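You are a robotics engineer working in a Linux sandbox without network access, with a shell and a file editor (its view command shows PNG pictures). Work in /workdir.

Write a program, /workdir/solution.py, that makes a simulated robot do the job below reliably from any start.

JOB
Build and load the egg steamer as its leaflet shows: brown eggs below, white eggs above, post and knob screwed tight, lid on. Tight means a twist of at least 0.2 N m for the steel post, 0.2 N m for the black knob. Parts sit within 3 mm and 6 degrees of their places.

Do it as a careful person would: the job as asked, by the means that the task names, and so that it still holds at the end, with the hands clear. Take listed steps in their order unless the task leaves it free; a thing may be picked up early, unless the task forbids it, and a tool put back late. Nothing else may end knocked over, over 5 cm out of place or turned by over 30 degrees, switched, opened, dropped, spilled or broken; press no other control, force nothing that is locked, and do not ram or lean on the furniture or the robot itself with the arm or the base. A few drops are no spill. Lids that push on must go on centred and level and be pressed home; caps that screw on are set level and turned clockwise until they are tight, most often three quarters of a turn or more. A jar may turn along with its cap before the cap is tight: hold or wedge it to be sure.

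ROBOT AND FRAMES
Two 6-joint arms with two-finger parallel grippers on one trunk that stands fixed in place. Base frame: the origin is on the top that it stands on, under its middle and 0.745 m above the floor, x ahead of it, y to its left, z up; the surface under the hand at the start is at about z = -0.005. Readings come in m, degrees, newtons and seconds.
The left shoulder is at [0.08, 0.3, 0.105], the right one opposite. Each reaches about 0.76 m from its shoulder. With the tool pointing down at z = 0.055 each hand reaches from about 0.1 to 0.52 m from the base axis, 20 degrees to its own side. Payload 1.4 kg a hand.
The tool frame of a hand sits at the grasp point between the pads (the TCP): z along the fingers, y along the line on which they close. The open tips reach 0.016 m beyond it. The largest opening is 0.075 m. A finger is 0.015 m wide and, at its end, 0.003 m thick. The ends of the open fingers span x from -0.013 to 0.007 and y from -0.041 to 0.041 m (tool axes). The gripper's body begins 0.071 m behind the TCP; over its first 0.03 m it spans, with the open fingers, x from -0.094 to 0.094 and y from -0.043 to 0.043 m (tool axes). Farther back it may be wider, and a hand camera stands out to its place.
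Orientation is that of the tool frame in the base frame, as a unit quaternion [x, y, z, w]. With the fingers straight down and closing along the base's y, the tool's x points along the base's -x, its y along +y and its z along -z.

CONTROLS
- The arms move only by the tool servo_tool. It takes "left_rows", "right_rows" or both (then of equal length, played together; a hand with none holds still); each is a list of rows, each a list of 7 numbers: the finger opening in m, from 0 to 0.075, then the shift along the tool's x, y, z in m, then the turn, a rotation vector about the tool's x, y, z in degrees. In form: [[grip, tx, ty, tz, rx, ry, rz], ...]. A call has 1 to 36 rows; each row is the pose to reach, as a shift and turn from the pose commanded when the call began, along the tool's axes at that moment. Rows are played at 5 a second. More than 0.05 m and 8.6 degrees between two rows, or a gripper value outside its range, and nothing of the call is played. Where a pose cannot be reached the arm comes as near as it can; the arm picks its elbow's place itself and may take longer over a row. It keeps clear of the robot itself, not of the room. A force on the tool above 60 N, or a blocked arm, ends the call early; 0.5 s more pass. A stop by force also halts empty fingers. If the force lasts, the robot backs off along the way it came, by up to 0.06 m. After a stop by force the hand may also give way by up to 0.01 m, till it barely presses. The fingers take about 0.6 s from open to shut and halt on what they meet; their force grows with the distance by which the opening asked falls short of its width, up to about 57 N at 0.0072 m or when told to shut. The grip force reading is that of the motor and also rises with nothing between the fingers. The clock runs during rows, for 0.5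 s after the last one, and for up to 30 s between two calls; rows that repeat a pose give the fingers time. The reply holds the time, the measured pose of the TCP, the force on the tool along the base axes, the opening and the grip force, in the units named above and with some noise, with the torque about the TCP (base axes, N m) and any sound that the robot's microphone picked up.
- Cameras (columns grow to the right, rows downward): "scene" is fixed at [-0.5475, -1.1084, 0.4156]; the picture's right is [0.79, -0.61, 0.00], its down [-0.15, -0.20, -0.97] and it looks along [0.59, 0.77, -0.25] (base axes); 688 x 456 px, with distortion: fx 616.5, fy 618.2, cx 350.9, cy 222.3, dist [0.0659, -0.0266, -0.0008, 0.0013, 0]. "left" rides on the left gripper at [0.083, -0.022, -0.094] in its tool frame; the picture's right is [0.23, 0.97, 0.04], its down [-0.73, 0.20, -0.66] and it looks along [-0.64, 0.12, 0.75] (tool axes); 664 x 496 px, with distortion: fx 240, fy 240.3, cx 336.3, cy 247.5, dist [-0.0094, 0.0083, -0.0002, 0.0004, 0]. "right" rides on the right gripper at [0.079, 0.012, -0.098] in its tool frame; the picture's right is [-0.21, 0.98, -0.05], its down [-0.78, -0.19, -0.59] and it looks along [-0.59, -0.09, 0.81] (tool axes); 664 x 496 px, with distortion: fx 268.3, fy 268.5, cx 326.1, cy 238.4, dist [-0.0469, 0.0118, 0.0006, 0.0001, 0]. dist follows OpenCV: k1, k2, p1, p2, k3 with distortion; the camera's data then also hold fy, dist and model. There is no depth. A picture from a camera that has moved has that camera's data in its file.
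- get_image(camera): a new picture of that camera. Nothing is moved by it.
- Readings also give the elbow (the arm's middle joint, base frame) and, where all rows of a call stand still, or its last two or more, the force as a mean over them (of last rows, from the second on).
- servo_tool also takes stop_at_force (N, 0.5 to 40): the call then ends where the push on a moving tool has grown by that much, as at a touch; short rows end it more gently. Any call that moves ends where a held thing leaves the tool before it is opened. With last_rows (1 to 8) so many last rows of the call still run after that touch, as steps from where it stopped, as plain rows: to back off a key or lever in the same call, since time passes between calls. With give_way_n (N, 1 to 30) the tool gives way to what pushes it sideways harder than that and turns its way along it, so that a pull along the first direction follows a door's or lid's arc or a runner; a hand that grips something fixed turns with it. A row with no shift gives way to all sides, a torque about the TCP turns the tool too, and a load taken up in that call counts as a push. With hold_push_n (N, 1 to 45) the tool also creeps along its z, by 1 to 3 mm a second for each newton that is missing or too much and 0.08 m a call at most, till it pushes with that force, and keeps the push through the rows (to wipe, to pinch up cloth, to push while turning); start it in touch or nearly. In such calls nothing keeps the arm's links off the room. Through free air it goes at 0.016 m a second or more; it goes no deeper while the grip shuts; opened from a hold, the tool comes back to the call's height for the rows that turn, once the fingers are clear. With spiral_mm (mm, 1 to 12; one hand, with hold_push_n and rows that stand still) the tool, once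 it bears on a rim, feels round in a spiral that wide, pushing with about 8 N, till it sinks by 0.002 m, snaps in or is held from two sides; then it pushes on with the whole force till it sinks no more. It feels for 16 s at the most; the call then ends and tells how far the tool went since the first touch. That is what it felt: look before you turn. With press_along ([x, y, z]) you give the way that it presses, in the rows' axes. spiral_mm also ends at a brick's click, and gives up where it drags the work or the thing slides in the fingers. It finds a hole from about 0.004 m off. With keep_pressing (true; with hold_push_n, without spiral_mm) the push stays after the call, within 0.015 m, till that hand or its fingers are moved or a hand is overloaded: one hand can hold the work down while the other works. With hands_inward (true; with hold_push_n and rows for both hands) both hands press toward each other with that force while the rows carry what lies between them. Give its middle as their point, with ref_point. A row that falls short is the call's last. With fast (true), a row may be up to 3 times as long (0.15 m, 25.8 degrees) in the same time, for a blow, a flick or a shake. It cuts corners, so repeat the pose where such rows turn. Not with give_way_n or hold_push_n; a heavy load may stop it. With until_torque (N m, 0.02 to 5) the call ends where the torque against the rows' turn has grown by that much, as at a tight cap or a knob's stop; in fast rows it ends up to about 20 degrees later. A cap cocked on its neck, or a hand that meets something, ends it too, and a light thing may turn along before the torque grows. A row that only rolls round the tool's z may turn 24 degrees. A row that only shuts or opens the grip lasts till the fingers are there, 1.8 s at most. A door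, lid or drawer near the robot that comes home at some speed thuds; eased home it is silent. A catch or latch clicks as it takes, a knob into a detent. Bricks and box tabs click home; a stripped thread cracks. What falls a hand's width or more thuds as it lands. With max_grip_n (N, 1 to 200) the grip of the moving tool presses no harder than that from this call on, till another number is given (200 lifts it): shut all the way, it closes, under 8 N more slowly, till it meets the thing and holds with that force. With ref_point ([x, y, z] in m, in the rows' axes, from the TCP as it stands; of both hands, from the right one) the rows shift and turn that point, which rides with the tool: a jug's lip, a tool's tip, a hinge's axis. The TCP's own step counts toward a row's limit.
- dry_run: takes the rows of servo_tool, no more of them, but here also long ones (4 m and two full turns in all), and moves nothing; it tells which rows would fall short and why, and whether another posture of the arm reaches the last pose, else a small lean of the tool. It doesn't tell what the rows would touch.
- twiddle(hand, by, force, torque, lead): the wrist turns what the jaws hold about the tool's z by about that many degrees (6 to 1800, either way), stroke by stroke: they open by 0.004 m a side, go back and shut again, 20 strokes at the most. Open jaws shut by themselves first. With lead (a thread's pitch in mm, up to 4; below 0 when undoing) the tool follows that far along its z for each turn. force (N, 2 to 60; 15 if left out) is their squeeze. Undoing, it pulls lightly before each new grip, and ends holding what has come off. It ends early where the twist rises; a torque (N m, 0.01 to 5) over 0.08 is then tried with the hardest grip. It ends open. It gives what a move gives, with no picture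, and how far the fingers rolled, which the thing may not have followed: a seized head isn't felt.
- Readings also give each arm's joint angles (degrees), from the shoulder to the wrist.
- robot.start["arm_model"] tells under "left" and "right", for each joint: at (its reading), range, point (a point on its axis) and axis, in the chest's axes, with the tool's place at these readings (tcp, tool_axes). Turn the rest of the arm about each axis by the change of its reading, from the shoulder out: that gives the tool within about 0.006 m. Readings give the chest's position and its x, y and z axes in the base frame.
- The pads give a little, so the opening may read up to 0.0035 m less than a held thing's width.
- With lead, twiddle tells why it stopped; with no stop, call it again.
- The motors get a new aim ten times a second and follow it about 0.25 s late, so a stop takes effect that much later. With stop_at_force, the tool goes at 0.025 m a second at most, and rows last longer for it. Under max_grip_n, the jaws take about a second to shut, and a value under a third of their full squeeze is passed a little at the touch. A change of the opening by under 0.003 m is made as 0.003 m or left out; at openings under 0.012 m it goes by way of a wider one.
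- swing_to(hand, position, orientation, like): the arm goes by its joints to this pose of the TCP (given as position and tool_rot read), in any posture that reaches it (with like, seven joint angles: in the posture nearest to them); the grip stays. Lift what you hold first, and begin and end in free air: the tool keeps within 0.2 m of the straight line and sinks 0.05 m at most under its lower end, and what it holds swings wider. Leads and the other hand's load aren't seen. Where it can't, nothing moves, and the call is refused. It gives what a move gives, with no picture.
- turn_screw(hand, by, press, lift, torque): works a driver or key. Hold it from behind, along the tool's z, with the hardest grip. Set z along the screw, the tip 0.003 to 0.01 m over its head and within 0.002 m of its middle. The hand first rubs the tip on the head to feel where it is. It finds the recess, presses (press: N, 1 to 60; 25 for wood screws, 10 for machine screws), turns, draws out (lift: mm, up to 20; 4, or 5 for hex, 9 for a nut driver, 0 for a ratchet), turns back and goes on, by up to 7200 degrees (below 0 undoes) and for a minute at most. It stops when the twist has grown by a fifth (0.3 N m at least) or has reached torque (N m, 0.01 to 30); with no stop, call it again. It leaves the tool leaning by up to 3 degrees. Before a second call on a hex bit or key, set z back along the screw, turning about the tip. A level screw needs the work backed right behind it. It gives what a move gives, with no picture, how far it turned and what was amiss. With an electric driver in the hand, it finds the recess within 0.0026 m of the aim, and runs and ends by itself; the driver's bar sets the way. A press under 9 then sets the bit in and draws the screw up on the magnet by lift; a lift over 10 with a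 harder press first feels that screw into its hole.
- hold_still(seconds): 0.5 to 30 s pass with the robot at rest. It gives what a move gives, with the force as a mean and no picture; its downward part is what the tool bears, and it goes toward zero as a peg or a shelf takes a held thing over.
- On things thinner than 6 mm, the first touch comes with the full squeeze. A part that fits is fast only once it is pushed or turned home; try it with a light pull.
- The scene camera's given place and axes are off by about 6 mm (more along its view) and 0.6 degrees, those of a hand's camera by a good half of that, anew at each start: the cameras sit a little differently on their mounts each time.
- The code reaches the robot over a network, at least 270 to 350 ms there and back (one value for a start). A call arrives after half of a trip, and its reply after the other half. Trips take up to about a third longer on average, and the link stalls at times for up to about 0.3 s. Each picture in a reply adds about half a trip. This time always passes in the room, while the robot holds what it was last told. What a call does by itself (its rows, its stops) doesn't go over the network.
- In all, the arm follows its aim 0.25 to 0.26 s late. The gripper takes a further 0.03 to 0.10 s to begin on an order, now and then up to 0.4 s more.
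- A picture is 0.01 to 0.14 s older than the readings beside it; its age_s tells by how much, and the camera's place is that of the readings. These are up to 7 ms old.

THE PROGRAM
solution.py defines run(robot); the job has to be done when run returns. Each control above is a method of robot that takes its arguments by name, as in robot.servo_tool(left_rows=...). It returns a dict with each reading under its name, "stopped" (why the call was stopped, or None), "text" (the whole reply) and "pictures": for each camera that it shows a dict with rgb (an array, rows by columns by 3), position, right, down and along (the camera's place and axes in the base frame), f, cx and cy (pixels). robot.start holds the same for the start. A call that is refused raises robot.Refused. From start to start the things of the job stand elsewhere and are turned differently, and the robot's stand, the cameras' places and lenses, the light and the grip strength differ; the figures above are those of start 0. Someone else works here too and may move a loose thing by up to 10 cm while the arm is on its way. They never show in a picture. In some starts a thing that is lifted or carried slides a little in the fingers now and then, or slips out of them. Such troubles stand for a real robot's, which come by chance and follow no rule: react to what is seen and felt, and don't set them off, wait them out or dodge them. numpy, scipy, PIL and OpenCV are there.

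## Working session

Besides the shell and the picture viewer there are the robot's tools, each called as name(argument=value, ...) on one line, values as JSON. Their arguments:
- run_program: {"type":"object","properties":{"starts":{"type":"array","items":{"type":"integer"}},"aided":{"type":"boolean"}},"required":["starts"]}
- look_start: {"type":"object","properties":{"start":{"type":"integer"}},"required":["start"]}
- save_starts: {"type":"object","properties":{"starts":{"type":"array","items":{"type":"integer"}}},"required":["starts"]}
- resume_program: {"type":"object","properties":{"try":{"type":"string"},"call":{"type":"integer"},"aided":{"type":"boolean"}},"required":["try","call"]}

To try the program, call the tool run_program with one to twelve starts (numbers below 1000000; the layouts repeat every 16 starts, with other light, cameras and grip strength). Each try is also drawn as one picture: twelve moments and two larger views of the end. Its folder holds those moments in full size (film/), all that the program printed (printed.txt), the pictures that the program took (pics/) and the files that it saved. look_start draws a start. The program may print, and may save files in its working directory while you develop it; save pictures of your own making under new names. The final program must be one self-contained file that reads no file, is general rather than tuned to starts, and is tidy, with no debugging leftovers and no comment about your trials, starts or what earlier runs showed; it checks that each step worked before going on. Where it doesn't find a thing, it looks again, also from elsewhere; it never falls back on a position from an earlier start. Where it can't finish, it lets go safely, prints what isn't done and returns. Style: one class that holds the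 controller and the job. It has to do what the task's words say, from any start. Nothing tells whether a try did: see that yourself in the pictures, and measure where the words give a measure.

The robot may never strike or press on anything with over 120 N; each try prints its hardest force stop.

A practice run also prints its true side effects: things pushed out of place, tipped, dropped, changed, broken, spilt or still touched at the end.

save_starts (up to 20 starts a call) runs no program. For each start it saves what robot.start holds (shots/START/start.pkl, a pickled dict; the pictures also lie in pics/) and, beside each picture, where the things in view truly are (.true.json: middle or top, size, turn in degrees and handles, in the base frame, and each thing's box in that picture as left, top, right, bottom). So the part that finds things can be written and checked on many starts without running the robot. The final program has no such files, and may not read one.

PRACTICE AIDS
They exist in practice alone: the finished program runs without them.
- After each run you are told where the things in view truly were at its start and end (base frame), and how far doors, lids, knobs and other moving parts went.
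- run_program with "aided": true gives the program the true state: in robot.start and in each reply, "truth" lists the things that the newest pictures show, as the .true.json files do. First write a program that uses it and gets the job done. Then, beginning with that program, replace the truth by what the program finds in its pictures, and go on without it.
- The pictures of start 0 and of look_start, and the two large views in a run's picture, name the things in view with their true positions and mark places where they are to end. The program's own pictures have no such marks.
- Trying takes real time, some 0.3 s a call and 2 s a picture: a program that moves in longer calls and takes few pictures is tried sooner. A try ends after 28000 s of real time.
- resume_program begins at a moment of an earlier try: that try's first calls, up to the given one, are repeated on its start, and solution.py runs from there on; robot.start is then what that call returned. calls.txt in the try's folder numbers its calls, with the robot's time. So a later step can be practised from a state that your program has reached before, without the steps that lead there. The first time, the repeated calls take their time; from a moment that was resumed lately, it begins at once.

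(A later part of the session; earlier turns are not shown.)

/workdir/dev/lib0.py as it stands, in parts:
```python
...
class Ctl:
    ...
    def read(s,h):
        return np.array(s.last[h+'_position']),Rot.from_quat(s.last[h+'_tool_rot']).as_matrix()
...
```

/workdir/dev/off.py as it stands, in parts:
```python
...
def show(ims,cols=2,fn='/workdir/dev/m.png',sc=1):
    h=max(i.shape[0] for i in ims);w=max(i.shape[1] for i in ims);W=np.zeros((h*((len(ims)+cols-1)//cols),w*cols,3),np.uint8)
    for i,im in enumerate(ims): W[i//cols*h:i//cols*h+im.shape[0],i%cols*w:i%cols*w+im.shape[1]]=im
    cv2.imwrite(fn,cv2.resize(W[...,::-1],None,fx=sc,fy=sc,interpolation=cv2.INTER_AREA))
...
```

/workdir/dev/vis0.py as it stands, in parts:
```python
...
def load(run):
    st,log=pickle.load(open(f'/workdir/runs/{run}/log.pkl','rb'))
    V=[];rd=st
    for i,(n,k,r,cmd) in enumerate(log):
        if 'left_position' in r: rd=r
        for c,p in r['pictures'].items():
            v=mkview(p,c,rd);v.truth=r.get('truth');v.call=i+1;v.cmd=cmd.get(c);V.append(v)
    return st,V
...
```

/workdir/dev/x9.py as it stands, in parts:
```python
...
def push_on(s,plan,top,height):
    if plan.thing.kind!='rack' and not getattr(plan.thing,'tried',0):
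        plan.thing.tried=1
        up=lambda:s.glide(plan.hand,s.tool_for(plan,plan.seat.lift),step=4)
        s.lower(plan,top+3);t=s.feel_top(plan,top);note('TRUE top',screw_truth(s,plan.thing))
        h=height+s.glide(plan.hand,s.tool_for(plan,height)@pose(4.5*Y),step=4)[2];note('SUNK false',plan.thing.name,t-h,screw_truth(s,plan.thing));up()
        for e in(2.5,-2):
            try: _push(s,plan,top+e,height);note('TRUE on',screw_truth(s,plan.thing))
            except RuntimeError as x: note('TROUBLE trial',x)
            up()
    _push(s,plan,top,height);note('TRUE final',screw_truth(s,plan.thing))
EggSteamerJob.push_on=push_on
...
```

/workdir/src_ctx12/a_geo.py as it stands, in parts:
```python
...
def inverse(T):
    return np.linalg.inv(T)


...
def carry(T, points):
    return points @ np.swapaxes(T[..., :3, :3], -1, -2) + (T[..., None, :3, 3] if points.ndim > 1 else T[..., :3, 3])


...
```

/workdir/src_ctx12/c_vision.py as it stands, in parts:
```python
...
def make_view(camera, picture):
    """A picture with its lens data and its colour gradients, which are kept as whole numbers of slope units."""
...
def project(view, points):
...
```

run_program(starts=[616,614,499,514,521,519], aided=true)

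```text
start 616: the program ran to its end; ended at 1943 s after 633 calls; force stops 0; side effects: none; picture: runs/064_start616/film.png
truly, at the start (base frame, m): steamer base middle [0.234, -0.109, 0.028], turned -11.0 degrees; egg rack middle [0.211, -0.343, 0.007], turned -93.0 degrees; glass collar middle [0.413, -0.12, 0.037], turned 97.0 degrees; egg rack middle [0.505, 0.151, 0.007], turned -86.0 degrees; glass lid middle [0.37, -0.345, 0.038], turned -122.0 degrees; brown egg middle [0.343, 0.374, 0.02], turned -13.0 degrees; brown egg middle [0.082, 0.076, 0.026], turned 3.0 degrees; brown egg middle [0.234, 0.415, 0.02], turned 57.0 degrees; white egg middle [0.462, 0.028, 0.026], turned -114.0 degrees; white egg middle [0.353, -0.044, 0.02], turned 174.0 degrees; white egg middle [0.13, 0.187, 0.026], turned 11.0 degrees; steel post middle [0.265, -0.486, 0.008], turned -37.0 degrees; black knob middle [0.091, -0.485, 0.011], turned -176.0 degrees; egg holder middle [0.309, 0.136, 0.007], turned -108.0 degrees; egg steamer leaflet middle [0.638, -0.183, 0.142], turned -101.0 degrees; purple topping pot middle [0.21, -0.587, 0.024], turned 103.0 degrees
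truly, at the end (base frame, m): steamer base middle [0.3, -0.196, 0.028], turned -4.0 degrees; egg rack middle [0.3, -0.196, 0.04], turned 13.0 degrees; glass collar middle [0.495, -0.043, 0.037], turned 88.0 degrees; egg rack middle [0.505, 0.151, 0.007], turned -86.0 degrees; glass lid middle [0.374, -0.345, 0.038], turned -122.0 degrees; brown egg middle [0.343, 0.374, 0.02], turned -13.0 degrees; brown egg middle [0.082, 0.076, 0.026], turned 3.0 degrees; brown egg middle [0.234, 0.415, 0.02], turned 57.0 degrees; white egg middle [0.459, 0.038, 0.026], turned -97.0 degrees; white egg middle [0.353, -0.044, 0.02], turned 174.0 degrees; white egg middle [0.13, 0.187, 0.026], turned 11.0 degrees; steel post middle [0.335, -0.175, 0.039], turned -158.0 degrees; black knob middle [0.091, -0.485, 0.011], turned -176.0 degrees; yellow topping pot middle [0.096, -0.549, 0.024], turned 46.0 degrees; purple topping pot middle [0.21, -0.587, 0.024], turned 103.0 degrees; red topping pot middle [0.071, -0.623, 0.024], turned 61.0 degrees
Trouble: the right hand was stopped: stopped in row 9 (right hand): the held thing left the tool; the commanded pose is now the measured one
Trouble: the right hand touches something
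Trouble: the steel post does not sit in its place
Trouble: no steel post is to be seen
Trouble: no steel post is to be seen
Trouble: no steel post is to be seen
Trouble: neither hand can take the steel post
Trouble: neither hand can take the steel post
Trouble: neither hand can take the steel post
FAILED setting the post on its stud

start 614: the program ran to its end; ended at 774 s after 229 calls; force stops 0; side effects: none; picture: runs/064_start614/film.png
truly, at the start (base frame, m): steamer base middle [0.285, -0.093, 0.025], turned -85.0 degrees; egg rack middle [0.266, -0.394, 0.003], turned -91.0 degrees; glass collar middle [0.47, -0.22, 0.035], turned 105.0 degrees; egg rack middle [0.413, 0.141, 0.003], turned 176.0 degrees; glass lid middle [0.447, -0.053, 0.036], turned 99.0 degrees; brown egg middle [0.415, 0.249, 0.023], turned -81.0 degrees; brown egg middle [0.34, 0.329, 0.023], turned -17.0 degrees; brown egg middle [0.077, 0.09, 0.023], turned -95.0 degrees; white egg middle [0.165, 0.309, 0.023], turned -166.0 degrees; white egg middle [0.336, 0.23, 0.023], turned -68.0 degrees; white egg middle [0.102, -0.117, 0.023], turned -68.0 degrees; steel post middle [0.624, -0.291, 0.005], turned 143.0 degrees; black knob middle [0.408, -0.375, 0.008], turned 44.0 degrees; egg holder middle [0.233, 0.159, 0.004], turned -79.0 degrees; purple topping pot middle [0.396, -0.56, 0.02], turned 79.0 degrees; yellow topping pot middle [0.297, -0.561, 0.02], turned 147.0 degrees
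truly, at the end (base frame, m): steamer base middle [0.285, -0.093, 0.025], turned -85.0 degrees; egg rack middle [0.285, -0.093, 0.037], turned -25.0 degrees; glass collar middle [0.47, -0.22, 0.035], turned 105.0 degrees; egg rack middle [0.413, 0.141, 0.003], turned 176.0 degrees; glass lid middle [0.447, -0.053, 0.036], turned 99.0 degrees; brown egg middle [0.415, 0.249, 0.023], turned -81.0 degrees; brown egg middle [0.34, 0.329, 0.023], turned -17.0 degrees; brown egg middle [0.077, 0.09, 0.023], turned -95.0 degrees; white egg middle [0.165, 0.309, 0.023], turned -166.0 degrees; white egg middle [0.336, 0.23, 0.023], turned -68.0 degrees; white egg middle [0.102, -0.117, 0.023], turned -68.0 degrees; steel post middle [0.624, -0.291, 0.005], turned 143.0 degrees; black knob middle [0.408, -0.375, 0.008], turned 44.0 degrees; yellow topping pot middle [0.297, -0.561, 0.02], turned 147.0 degrees; purple topping pot middle [0.396, -0.56, 0.02], turned 79.0 degrees; egg holder middle [0.233, 0.159, 0.004], turned -79.0 degrees
Trouble: neither hand can take the steel post
Trouble: neither hand can take the steel post
Trouble: neither hand can take the steel post
Trouble: neither hand can take the steel post
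Trouble: neither hand can take the steel post
Trouble: neither hand can take the steel post
Trouble: neither hand can take the steel post
Trouble: neither hand can take the steel post
Trouble: neither hand can take the steel post
FAILED setting the post on its stud

start 499: the program ran to its end; ended at 800 s after 409 calls; force stops 0; side effects: none; picture: runs/064_start499/film.png
truly, at the start (base frame, m): steamer base middle [0.212, -0.042, 0.022], turned -42.0 degrees; egg rack middle [0.25, -0.307, 0.001], turned -88.0 degrees; glass collar middle [0.459, -0.336, 0.032], turned 69.0 degrees; egg rack middle [0.484, 0.066, 0.001], turned 16.0 degrees; glass lid middle [0.45, -0.113, 0.033], turned -178.0 degrees; brown egg middle [0.325, 0.311, 0.021], turned 76.0 degrees; brown egg middle [0.485, 0.223, 0.021], turned -109.0 degrees; brown egg middle [0.345, 0.081, 0.027], turned 18.0 degrees; white egg middle [0.14, -0.291, 0.014], turned 167.0 degrees; white egg middle [0.196, 0.147, 0.021], turned 179.0 degrees; white egg middle [0.278, 0.086, 0.027], turned 158.0 degrees; steel post middle [0.262, -0.465, 0.003], turned -53.0 degrees; black knob middle [0.203, -0.163, 0.006], turned 110.0 degrees; egg holder middle [0.316, 0.151, 0.002], turned -94.0 degrees; purple topping pot middle [0.294, -0.563, 0.019], turned 125.0 degrees; yellow topping pot middle [0.208, -0.511, 0.019], turned 35.0 degrees
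truly, at the end (base frame, m): steamer base middle [0.212, -0.043, 0.022], turned -44.0 degrees; egg rack middle [0.212, -0.043, 0.034], turned 15.0 degrees; glass collar middle [0.212, -0.043, 0.063], turned 144.0 degrees; egg rack middle [0.211, -0.044, 0.101], turned 16.0 degrees; glass lid middle [0.45, -0.113, 0.033], turned -178.0 degrees; brown egg middle [0.325, 0.311, 0.021], turned 76.0 degrees; brown egg middle [0.485, 0.223, 0.021], turned -109.0 degrees; brown egg middle [0.345, 0.081, 0.027], turned 18.0 degrees; white egg middle [0.14, -0.291, 0.014], turned 167.0 degrees; white egg middle [0.196, 0.147, 0.021], turned 179.0 degrees; white egg middle [0.278, 0.086, 0.027], turned 158.0 degrees; steel post middle [0.212, -0.043, 0.08], turned 154.0 degrees; black knob middle [0.212, -0.043, 0.127], turned 70.0 degrees; yellow topping pot middle [0.208, -0.511, 0.019], turned 35.0 degrees; purple topping pot middle [0.294, -0.563, 0.019], turned 125.0 degrees; red topping pot middle [0.212, -0.674, 0.019], turned 58.0 degrees

start 514: the program ran to its end; ended at 1006 s after 486 calls; force stops 0; side effects: none; picture: runs/064_start514/film.png
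truly, at the start (base frame, m): steamer base middle [0.278, 0.126, 0.028], turned -117.0 degrees; egg rack middle [0.158, -0.081, 0.007], turned 179.0 degrees; glass collar middle [0.483, -0.19, 0.038], turned 110.0 degrees; egg rack middle [0.448, 0.32, 0.007], turned 169.0 degrees; glass lid middle [0.469, 0.134, 0.039], turned -175.0 degrees; brown egg middle [0.197, 0.308, 0.027], turned 178.0 degrees; brown egg middle [0.426, 0.469, 0.027], turned 158.0 degrees; brown egg middle [0.138, 0.193, 0.027], turned 17.0 degrees; white egg middle [0.248, 0.533, 0.027], turned -159.0 degrees; white egg middle [0.318, 0.382, 0.033], turned -96.0 degrees; steel post middle [0.246, -0.235, 0.009], turned 99.0 degrees; black knob middle [0.097, 0.001, 0.012], turned -34.0 degrees; purple topping pot middle [0.345, -0.342, 0.025], turned 107.0 degrees; egg holder middle [0.285, 0.38, 0.008], turned -86.0 degrees; red topping pot middle [0.308, -0.434, 0.025], turned 81.0 degrees; bamboo turntable middle [0.466, -0.477, 0.017], turned -96.0 degrees
truly, at the end (base frame, m): steamer base middle [0.278, 0.11, 0.028], turned -138.0 degrees; egg rack middle [0.278, 0.11, 0.107], turned -115.0 degrees; glass collar middle [0.277, 0.111, 0.069], turned 167.0 degrees; egg rack middle [0.278, 0.11, 0.04], turned 102.0 degrees; glass lid middle [0.469, 0.134, 0.039], turned -175.0 degrees; brown egg middle [0.197, 0.308, 0.027], turned 178.0 degrees; brown egg middle [0.426, 0.469, 0.027], turned 158.0 degrees; brown egg middle [0.138, 0.193, 0.027], turned 17.0 degrees; white egg middle [0.248, 0.533, 0.027], turned -159.0 degrees; white egg middle [0.318, 0.382, 0.033], turned -96.0 degrees; white egg middle [0.109, 0.432, 0.027], turned 13.0 degrees; steel post middle [0.278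, 0.11, 0.086], turned -104.0 degrees; black knob middle [0.278, 0.11, 0.135], turned -128.0 degrees; yellow topping pot middle [0.198, -0.343, 0.025], turned 67.0 degrees; green topping pot middle [0.213, -0.539, 0.025], turned 53.0 degrees; red topping pot middle [0.308, -0.434, 0.025], turned 81.0 degrees

start 521: the program ran to its end; ended at 955 s after 457 calls; force stops 0; side effects: none; picture: runs/064_start521/film.png
truly, at the start (base frame, m): steamer base middle [0.209, 0.04, 0.03], turned -12.0 degrees; egg rack middle [0.144, -0.14, 0.007], turned 126.0 degrees; glass collar middle [0.444, -0.209, 0.04], turned -78.0 degrees; egg rack middle [0.422, 0.285, 0.007], turned -72.0 degrees; glass lid middle [0.404, 0.096, 0.042], turned -146.0 degrees; brown egg middle [0.247, 0.509, 0.028], turned 22.0 degrees; brown egg middle [0.226, 0.189, 0.028], turned 3.0 degrees; brown egg middle [0.37, 0.48, 0.028], turned 52.0 degrees; white egg middle [0.036, 0.166, 0.028], turned 109.0 degrees; white egg middle [0.251, 0.263, 0.036], turned -32.0 degrees; steel post middle [0.206, -0.259, 0.009], turned -15.0 degrees; black knob middle [0.487, -0.046, 0.012], turned 174.0 degrees; bamboo turntable middle [0.44, -0.404, 0.016], turned -22.0 degrees; egg holder middle [0.234, 0.345, 0.007], turned -105.0 degrees; egg steamer leaflet middle [0.606, 0.161, 0.123], turned -90.0 degrees
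truly, at the end (base frame, m): steamer base middle [0.211, 0.034, 0.03], turned -25.0 degrees; egg rack middle [0.21, 0.033, 0.117], turned 97.0 degrees; glass collar middle [0.211, 0.033, 0.076], turned -16.0 degrees; egg rack middle [0.21, 0.034, 0.043], turned -143.0 degrees; glass lid middle [0.404, 0.096, 0.042], turned -146.0 degrees; brown egg middle [0.247, 0.509, 0.028], turned 22.0 degrees; brown egg middle [0.226, 0.189, 0.028], turned 3.0 degrees; brown egg middle [0.37, 0.48, 0.028], turned 52.0 degrees; white egg middle [0.114, 0.474, 0.028], turned 158.0 degrees; white egg middle [0.036, 0.166, 0.028], turned 109.0 degrees; white egg middle [0.251, 0.263, 0.036], turned -32.0 degrees; steel post middle [0.211, 0.034, 0.094], turned 18.0 degrees; black knob middle [0.211, 0.034, 0.146], turned -153.0 degrees; yellow topping pot middle [0.156, -0.38, 0.023], turned 141.0 degrees; red topping pot middle [0.202, -0.476, 0.023], turned 103.0 degrees; purple topping pot middle [0.263, -0.444, 0.023], turned 54.0 degrees
Trouble: the glass collar does not go on

start 519: the program ran to its end; ended at 788 s after 407 calls; force stops 0; side effects: none; picture: runs/064_start519/film.png
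truly, at the start (base frame, m): 
truly, at the end (base frame, m):
```

```bash
cd /workdir; for s in 499 514 521 519; do echo "== $s"; grep -E '^[0-9]+ (FELT|PECKS|NOPECK|SUNK|TROUBLE|TRUE)' runs/064_start$s/notes.txt | sed -E "s/^[0-9]+ //; s/\('rel', [0-9.]+, 'z', ([0-9.]+).*/z\1/; s/(steel|black|egg|glass) //; s/FELT \w+ (\S+) \S+/F\1/; s/ +/ /g" | tr '\n' ';' | sed 's/TRUE final/\nTRUE final/g' | cut -c1-900; echo; done
```

```text
== 499
F-0.26;PECKS rack [-0.17] 1;SUNK rack 24.88;
TRUE final z26.0;F-0.45;TRUE top z51.0;SUNK false post 0.20 z51.0;F-3.68;F0.03;PECKS post [3.93 3.97 3.7 3.85 3.68 3.64 3.88 0.56] 8;SUNK post 6.47;TRUE on z45.0;F1.00;F0.10;PECKS post [3.93 0.92] 2;SUNK post 6.71;TRUE on z45.0;F-0.59;PECKS post [ 4.07 -0.18] 2;SUNK post 6.29;
TRUE final z45.0;PECKS collar [7.26 0.48] 2;F0.13;PECKS rack [-0.6] 1;SUNK rack 24.82;
TRUE final z93.0;F-0.26;TRUE top z118.0;SUNK false knob -0.21 z118.0;F-2.49;F-0.20;PECKS knob [4.13 0.95] 2;SUNK knob 4.53;TRUE on z114.0;F1.68;F0.10;PECKS knob [ 3.96 -0.4 ] 2;SUNK knob 4.49;TRUE on z114.0;F0.03;PECKS knob [3.47 3.86 3.26 3.75 1.76] 5;SUNK knob 4.59;
TRUE final z114.0;

== 514
F0.96;F0.11;PECKS rack [0.2] 1;SUNK rack 25.07;
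TRUE final z32.0;F-0.55;TRUE top z57.0;SUNK false post 0.38 z57.0;F-2.15;F-0.63;PECKS post [3.64 3.73 3.55 3.97 3.66 3.53 3.53 3.7 2.76 3.94 3.89 3.58 3.65 2.12 3.56 3.59 2.83 3.4 3.55 3.51 3.51 1.81] 22;SUNK post 6.62;TRUE on z51.0;F1.65;F0.08;PECKS post [3.77 3.69 2.87 3.57 3.83 3.55 3.67 3.57 3.81 3.77 3.49 3.56 3.76 1.86] 14;SUNK post 5.67;TRUE on z52.0;F-0.40;PECKS post [3.67 1.2 ] 2;SUNK post 5.68;
TRUE final z52.0;PECKS collar [7.71 7.86 7.61 7.61 7.66 4.46 2.46] 7;F0.48;PECKS rack [3.95 4.08 4.09 3.76 3.76 3.89 3.9 4.07 3.99 3.78 4.04 3.88 3.87 3.87 3.51 3.92 3.8 3.46 3.57 3.5 3.85 1.24] 22;SUNK rack 24.36;
TRUE final z95.0;F-0.27;TRUE top z124.0;SUNK false knob 0.04 z124.0;F-2.39;F-0.47;PECKS knob [4.01 1.47] 2;SUNK knob 2.73;TRUE on z122.0;F1.97;F0.33;PECKS knob [0.97] 1;SUNK knob 3.08;TRUE on z122.0;F-0.14;PECKS knob [3.81 3.9 1.25] 3;SUNK knob 2.85;
TRUE final z122.0;

== 521
F-0.11;PECKS rack [0.14] 1;SUNK rack 27.38;
TRUE final z34.0;F-0.97;F-0.20;TRUE top z62.0;SUNK false post 0.15 z62.0;F-3.48;F-0.26;PECKS post [-0.15] 1;SUNK post 6.46;TRUE on z55.0;F1.26;F-0.04;PECKS post [2.54 2.44 4.06 4.08 4.13 1.2 ] 6;SUNK post 6.51;TRUE on z55.0;F-0.97;F0.78;PECKS post [2.1 4.12 0.69] 3;SUNK post 6.83;
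TRUE final z55.0;NOPECK collar [5.07 5.61 4.87 5.45 5.59 4.91 5.6 5.62 5.05 5.77 5.32 5.67 5.64 5.09];TROUBLE the collar does not go on ;PECKS collar [-0.89] 1;F0.90;F-0.03;PECKS rack [-0.37] 1;SUNK rack 27.31;
TRUE final z108.0;F-0.11;TRUE top z136.0;SUNK false knob 0.21 z136.0;F-2.39;F-0.14;PECKS knob [0.47] 1;SUNK knob 4.36;TRUE on z132.0;F1.53;F0.21;PECKS knob [ 4.15 4.32 -0.02] 3;SUNK knob 4.27;TRUE on z132.0;F-0.01;PECKS knob [-0.17] 1;SUNK knob 4.33;
TRUE final z132.0;

== 519
F0.20;PECKS rack [0.82] 1;SUNK rack 25.82;
TRUE final ('rel', 357.0, 'z', -2.0, 'base', [325.0, -82.0], -66.0);F0.67;TRUE top ('rel', 7.0, 'z', -7.0, 'base', [325.0, -82.0], -66.0);SUNK false post 0.54 ('rel', 7.0, 'z', -7.0, 'base', [325.0, -82.0], -66.0);F-1.90;F-0.34;PECKS post [4.25 4.45 1.33] 3;SUNK post 5.75;TRUE on ('rel', 7.0, 'z', -7.0, 'base', [325.0, -82.0], -66.0);F2.17;F0.10;PECKS post [4.1 4.15 4.12 4.25 4.34 3.63 4.03 1.11] 8;SUNK post 5.83;TRUE on ('rel', 7.0, 'z', -7.0, 'base', [325.0, -82.0], -66.0);F0.82;F0.09;PECKS post [3.9 3.74 0.33] 3;SUNK post 6.22;
TRUE final ('rel', 7.0, 'z', -7.0, 'base', [325.0, -82.0], -66.0);PECKS collar [1.9] 1;F1.16;F0.27;PECKS rack [ 3.73 -0.1 ] 2;SUNK rack 26.01;
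TRUE final ('rel', 357.0, 'z', -2.0, 'base', [325.0, -82.0], -66.0);F-0.17;TRUE top z28.0;SUNK false knob 0.09 z28.0;F-2.27;F0.15;PECKS knob [ 3.02 -0.53] 2;SUNK knob 4.73;TRUE on z28.0;F2.33;F-0.01;PECKS knob [ 3.8 3.93 -0.1 ] 3;SUNK knob 4.19;TRUE on z28.0;F0.08;PECKS knob [ 4.14 3.85 -0.09] 3;SUNK knob 4.20;
TRUE final z28.0;
```

```bash
cd /workdir; grep -E '^[0-9]+ (STEP|PICK|FELT|PECKS|NOPECK|SUNK|TROUBLE|TRUE|MOVED|RELOC|gripped|SEAT|look|  est steel)' runs/064_start616/notes.txt | awk '$1>70 && $1<260' | cut -c1-170 | head -70; echo; grep -E '^[0-9]+ (STEP|PICK|TROUBLE|MOVED|RELOC|steel post)' runs/064_start614/notes.txt | cut -c1-100 | head -24
```

```text
72 PICK steel post right 4.61 lean 64.00 
74 look right [None, True, True]
74   est steel post [ 256.34 -474.61    7.01] z0 9.6 tilt 94.3 true ([265.0, -486.0, 8.0], 93, -37.0, [-6.0, 22.0])
76 look right [None, True, True]
76   est steel post [ 256.33 -474.61    6.99] z0 9.6 tilt 94.3 true ([265.0, -486.0, 8.0], 93, -37.0, [-6.0, 22.0])
76 RELOCATE steel post [ 256.33 -474.61    6.99] 0
85 PICK steel post right 4.36 lean 90.00 RELAY
87 look right [True, True, True]
87   est steel post [ 261.96 -484.69    7.39] z0 9.5 tilt 93.4 true ([265.0, -486.0, 8.0], 93, -37.0, [-6.0, 22.0])
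89 look right [True, True, None]
89   est steel post [ 262.11 -484.81    7.3 ] z0 9.4 tilt 93.4 true ([265.0, -486.0, 8.0], 93, -37.0, [-6.0, 22.0])
93 look right [True]
93   est steel post [ 262.27 -484.82    7.33] z0 9.4 tilt 93.4 true ([265.0, -486.0, 8.0], 93, -37.0, [-6.0, 22.0])
96 gripped 16.20 17.06 46.20
98 look right [True]
98   est steel post [ 261.37 -484.97   30.14] z0 32.5 tilt 93.8 true ([264.0, -486.0, 31.0], 94, -52.0, [17.0, 45.0])
100 look right [True, None, None]
100   est steel post [ 238.93 -362.02   31.1 ] z0 33.6 tilt 94.1 true ([238.0, -365.0, 33.0], 93, -100.0, [19.0, 46.0])
103 look right [True, None, None]
103   est steel post [ 238.13 -361.71   12.47] z0 14.4 tilt 93.1 true ([237.0, -364.0, 14.0], 92, -102.0, [1.0, 27.0])
107 MOVED steel post [0.238, -0.364, 0.009] [-4.  0. -1.] 92
108 PICK steel post right 0.33 lean 64.00 
110 look right [True, True, True]
110   est steel post [ 235.4  -362.46    7.48] z0 9.5 tilt 93.4 true ([234.0, -364.0, 8.0], 92, -175.0, [-9.0, 25.0])
112 look right [True, True, True]
112   est steel post [ 235.48 -362.05    7.45] z0 9.5 tilt 93.3 true ([234.0, -364.0, 8.0], 92, -175.0, [-9.0, 25.0])
116 look right [True]
116   est steel post [ 235.14 -362.32    7.52] z0 9.5 tilt 93.2 true ([234.0, -364.0, 8.0], 92, -175.0, [-9.0, 25.0])
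119 gripped 16.40 17.06 46.10
121 look right [True]
121   est steel post [ 236.35 -362.86   32.28] z0 34.3 tilt 93.3 true ([236.0, -366.0, 34.0], 93, -175.0, [17.0, 51.0])
124 TROUBLE the right hand was stopped: stopped in row 9 (right hand): the held thing left the tool; the commanded pose is now the measured one 
127 RELOCATE steel post [ 251.77 -340.04   33.23] 0
133 PICK steel post right 2.71 lean 70.00 
135 look right [None, True]
135   est steel post [ 284.71 -422.86    7.58] z0 9.6 tilt 93.2 true ([283.0, -427.0, 8.0], 92, -16.0, [-9.0, 25.0])
137 look right [True, True]
137   est steel post [ 284.99 -423.79    7.28] z0 9.4 tilt 93.4 true ([283.0, -427.0, 8.0], 92, -16.0, [-9.0, 25.0])
141 look right [True]
141   est steel post [ 284.81 -424.21    7.15] z0 9.3 tilt 93.6 true ([283.0, -427.0, 8.0], 92, -16.0, [-9.0, 25.0])
144 gripped 16.00 17.06 38.30
146 look right [True]
146   est steel post [ 285.05 -423.74   33.24] z0 34.7 tilt 92.4 true ([285.0, -426.0, 33.0], 93, -16.0, [16.0, 50.0])
149 look right [True, True, True]
149   est steel post [ 234.41 -108.9   102.54] z0 67.4 tilt 0.7 true ([235.0, -107.0, 107.0], 1, -151.0, [68.0, 145.0])
152 look right [True, True, True]
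152   est steel post [ 232.25 -110.33   93.58] z0 58.5 tilt 0.3 true ([232.0, -108.0, 98.0], 1, -150.0, [59.0, 136.0])
156 FELT steel post -0.62 8.91
156 TRUE top ('rel', 221.0, 'z', 56.0, 'base', [235.0, -106.0], -11.0)
157 SUNK false steel post 6.28 ('rel', 221.0, 'z', 50.0, 'base', [236.0, -107.0], -10.0)
161 look right [True, True, True]
161   est steel post [ 233.44 -109.86   95.31] z0 60.2 tilt 0.2 true ([233.0, -107.0, 99.0], 0, -149.0, [61.0, 138.0])
167 FELT steel post -2.08 9.95
168 FELT steel post -0.18 9.78
171 PECKS steel post [3.84 3.2  0.06] 3
172 SUNK steel post 6.52
172 TRUE on ('rel', 221.0, 'z', 50.0, 'base', [234.0, -107.0], -11.0)
176 look right [True, True, True]
176   est steel post [ 233.45 -109.82   91.36] z0 56.3 tilt 1.4 true ([233.0, -107.0, 95.0], 0, -150.0, [56.0, 133.0])
182 MOVED steamer base [0.233, -0.108, 0.028] [2. 3. 0.] 0
182 MOVED egg rack [0.233, -0.108, 0.039] [2. 3. 0.] 0
182 FELT steel post 1.64 9.17
183 FELT steel post -2.61 6.55
184 FELT steel post -2.64 3.92
185 FELT steel post -0.16 3.76
211 MOVED egg rack [0.233, -0.104, 0.039] [-2. -3.  0.] 0
213 MOVED steamer base [0.233, -0.107, 0.028] [0. 4. 0.] 0
213 MOVED egg rack [0.233, -0.108, 0.039] [0. 5. 0.] 0
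214 MOVED steamer base [0.233, -0.103, 0.028] [-1. -5.  0.] 0
214 MOVED egg rack [0.233, -0.103, 0.039] [-1. -6.  0.] 0

2 STEP finding the parts 2.90
41 steel post 0.44[516 132]L
41 steel post 0.47[537  75]L
45 steel post 0.45[ 625 -291]L
45 steel post 0.46[ 439 -291]L
54 steel post 0.46[619 323]L
80 steel post 0.56[ 95 329]L
80 STEP the lower rack 277.20
80 PICK egg rack right 0.03 lean 8.00 
107 STEP setting the post on its stud 330.60
107 RELOCATE steel post [ 95.26 327.22   5.71] 0
115 steel post 0.43[ 10 236]L
115 TROUBLE neither hand can take the steel post 
118 RELOCATE steel post [ 95.26 327.22   5.71] 1
130 TROUBLE neither hand can take the steel post 
133 RELOCATE steel post [ 95.26 327.22   5.71] 2
143 steel post 0.41[ 97 293]L
143 TROUBLE neither hand can take the steel post 
146 RELOCATE steel post [ 95.26 327.22   5.71] 3
154 TROUBLE neither hand can take the steel post 
157 RELOCATE steel post [ 95.26 327.22   5.71] 4
169 TROUBLE neither hand can take the steel post 
172 RELOCATE steel post [ 95.26 327.22   5.71] 5
182 TROUBLE neither hand can take the steel post 
```

```bash
cd /workdir; grep -E '^[0-9]+ (STEP|PICK|FELT|PECKS|NOPECK|SUNK|TROUBLE|TRUE|RELOC|gripped|SEAT|look|  est steel|RECHECK)' runs/064_start616/notes.txt | awk '$1>185 && $1<420' | cut -c1-190 | head -30; cd dev; export OMP_NUM_THREADS=1 OPENBLAS_NUM_THREADS=1; cat > t1.py <<'E'
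exec(open('off.py').read())
ims=[]
for f in sorted(glob.glob('/workdir/runs/064_start614/pics/*.png'),key=lambda f:int(f.split('/')[-1].split('_')[0]))[:42]:
    if 'scene' in f: continue
    P=json.load(open(f[:-3]+'json'));P['rgb']=np.array(Image.open(f).convert('RGB'));v=make_view('right',P)
    p=carry(inverse(v.given),np.array([[624.,-291,5]]));u=project(v,p)[0]
    if p[0,2]>30 and 0<u[0]<664 and 0<u[1]<496 and np.linalg.norm(p)<480:
        im=cv2.getRectSubPix(P['rgb'],(150,150),tuple(map(float,u)))[::-1,::-1]
        ims.append(cv2.resize((255*(im/255)**.7).astype(np.uint8),None,fx=2,fy=2,interpolation=cv2.INTER_CUBIC));print(f[-13:],round(np.linalg.norm(p)),end='; ')
show(ims[:8],4)
E
python3 t1.py
```

```text
221 NOPECK steel post [4.13 4.22 4.03 3.99 3.97 4.11 3.96 3.9  3.89 4.3  4.13 3.95 3.85 4.   4.07 3.96 4.03 4.08 3.91 4.1  4.35 4.   4.01 3.95 4.   4.08 4.01 4.11 4.22 4.18 4.05 3.9  3.99 3.
230 TROUBLE trial the steel post does not go on
236 TROUBLE the right hand touches something 
245 look right [None, True, True]
245   est steel post [ 299.39 -198.99   97.81] z0 62.7 tilt 1.3 true ([302.0, -199.0, 101.0], 24, 68.0, [60.0, 142.0])
251 look right [None, True, True]
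251   est steel post [ 300.06 -198.52   93.63] z0 58.5 tilt 0.1 true ([302.0, -197.0, 97.0], 25, 68.0, [56.0, 138.0])
254 FELT steel post -4.63 4.90
255 FELT steel post -2.26 2.65
256 FELT steel post -0.27 2.38
280 PECKS steel post [3.92 3.8  3.97 3.95 4.03 3.99 3.96 3.74 3.84 3.91 3.78 3.8  3.88 3.82 3.87 3.94 3.86 3.92 3.77 3.7  3.86 3.58 4.05 1.31] 24
281 SUNK steel post 2.70
281 TRUE final ('rel', 71.0, 'z', 42.0, 'base', [300.0, -196.0], -4.0)
285 look right [True, None, False]
285   est steel post [ 300.01 -197.84   79.97] z0 44.9 tilt 0.4 true ([335.0, -175.0, 39.0], 96, -158.0, [19.0, 58.0])
295 RECHECK steel post 0.19 ov 287 ov 295
295 SEAT steel post False [-0.  -0.  -0.3] 0.39
295 TROUBLE the steel post does not sit in its place 
298 PICK steel post right 0.12 lean 16.00 
300 look right [False, False, True, True]
300   est steel post [ 302.95 -198.01   80.03] z0 44.9 tilt 0.4 true ([335.0, -175.0, 39.0], 96, -158.0, [19.0, 58.0])
300 RELOCATE steel post [ 302.95 -198.01   80.03] 0
310 RECHECK steel post 0.24 ov 302 ov 310
316 RELOCATE glass collar [ 413.05 -121.33   35.78] 0
408 TROUBLE no steel post is to be seen 
000_right.png 376; 031_right.png 466; 045_right.png 476; 053_right.png 471; 057_right.png 303; 059_right.png 322; 062_right.png 410; 109_right.png 461; 113_right.png 456; 119_right.png 461; 
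```

View /workdir/dev/m.png

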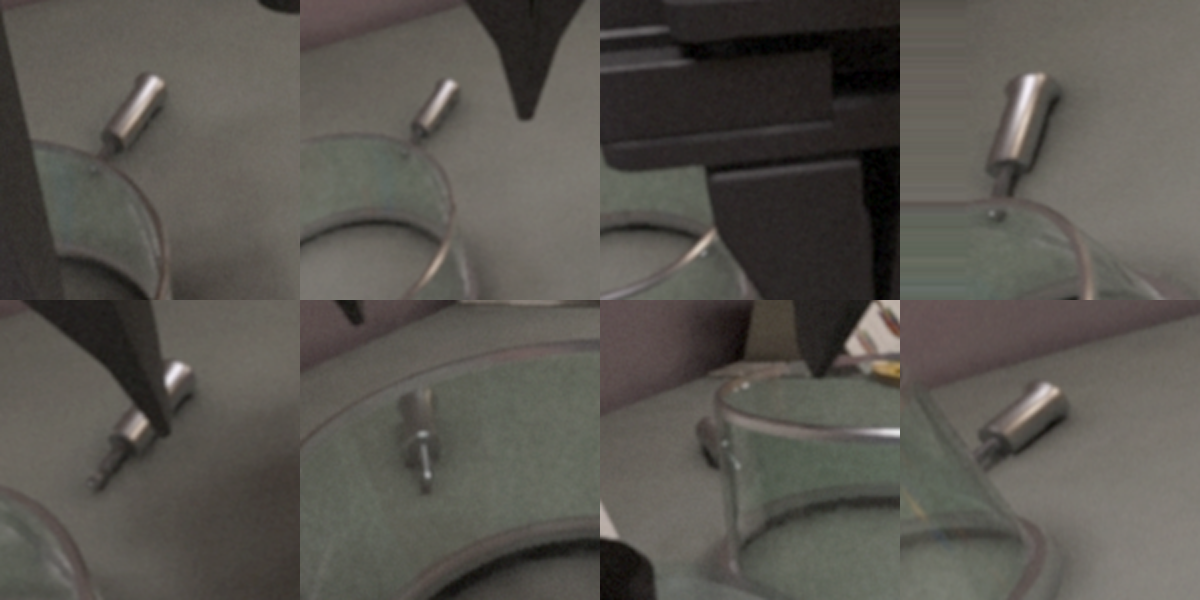

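```bash
cd /workdir; ls src dev; wc -l src/*; cat build.sh; df -h . | tail -1
```

```text
dev:
ba0.py
ba005.pkl
ba005b.pkl
ba1.py
ba2.py
c1.py
cache
cache.py
col.py
col2.py
col3.py
devtail.py
dims.py
dry.py
dry2.py
dry3.py
dry4.py
dry5.py
dry6.py
dry7.py
e1.py
ed.py
eg.py
eg2.py
eg3.py
eg4.py
eg5.py
em.pkl
em.py
em2.py
em3.py
facs.pkl
facs.py
fin.py
fin2.py
final_v1.py
final_v2.py
final_v3.py
fing.py
g1.py
g10.py
g2.py
g3.py
g4.py
g5.py
g6.py
g7.py
g8.py
g9.py
h1.py
kin.py
lay.py
lay2.py
layouts.pkl
lib0.py
m.png
m50.png
m59.png
mc.py
mc2.py
mc3.py
mc4.out
mc4.py
mc5.out
mc5.py
mem.py
memlog.sh
mont.py
off.py
p1.py
p2.py
p3.py
p4.py
ped.py
pk.py
pk2.py
pm.py
roll.py
s.sh
scenes0.png
scenes1.png
shapes0.py
sl.py
sp.sh
sum.sh
sw.sh
t1.py
t2.py
t3.py
t4.py
t5.py
t6.py
t7.py
t9.py
tq.py
tq2.py
truth.py
vis0.py
w1.py
wt.py
x1.py
x2.py
x3.py
x4.py
x5.py
x6.py
x7.py
x8.py
x9.py

src:
a_geo.py
b_shapes.py
c_vision.py
c_work.py
d_state.py
e_find.py
f_move.py
g_plan.py
h_handle.py
i_job.py
z_run.py
   130 src/a_geo.py
   211 src/b_shapes.py
   246 src/c_vision.py
    41 src/c_work.py
   295 src/d_state.py
   185 src/e_find.py
   172 src/f_move.py
   316 src/g_plan.py
   385 src/h_handle.py
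   233 src/i_job.py
     4 src/z_run.py
  2218 total
#!/bin/bash
# build.sh [experiment file]: dev build; without argument the final file
cd /workdir
if [ -n "$1" ]; then cat src/[a-x]_*.py dev/devtail.py "$1" > solution.py; else cat src/[a-z]_*.py | grep -v '^ *note(' > solution.py; fi
python3 -m py_compile solution.py && wc -l solution.py
/dev/vda        252G  8.4G   73G  11% /
```

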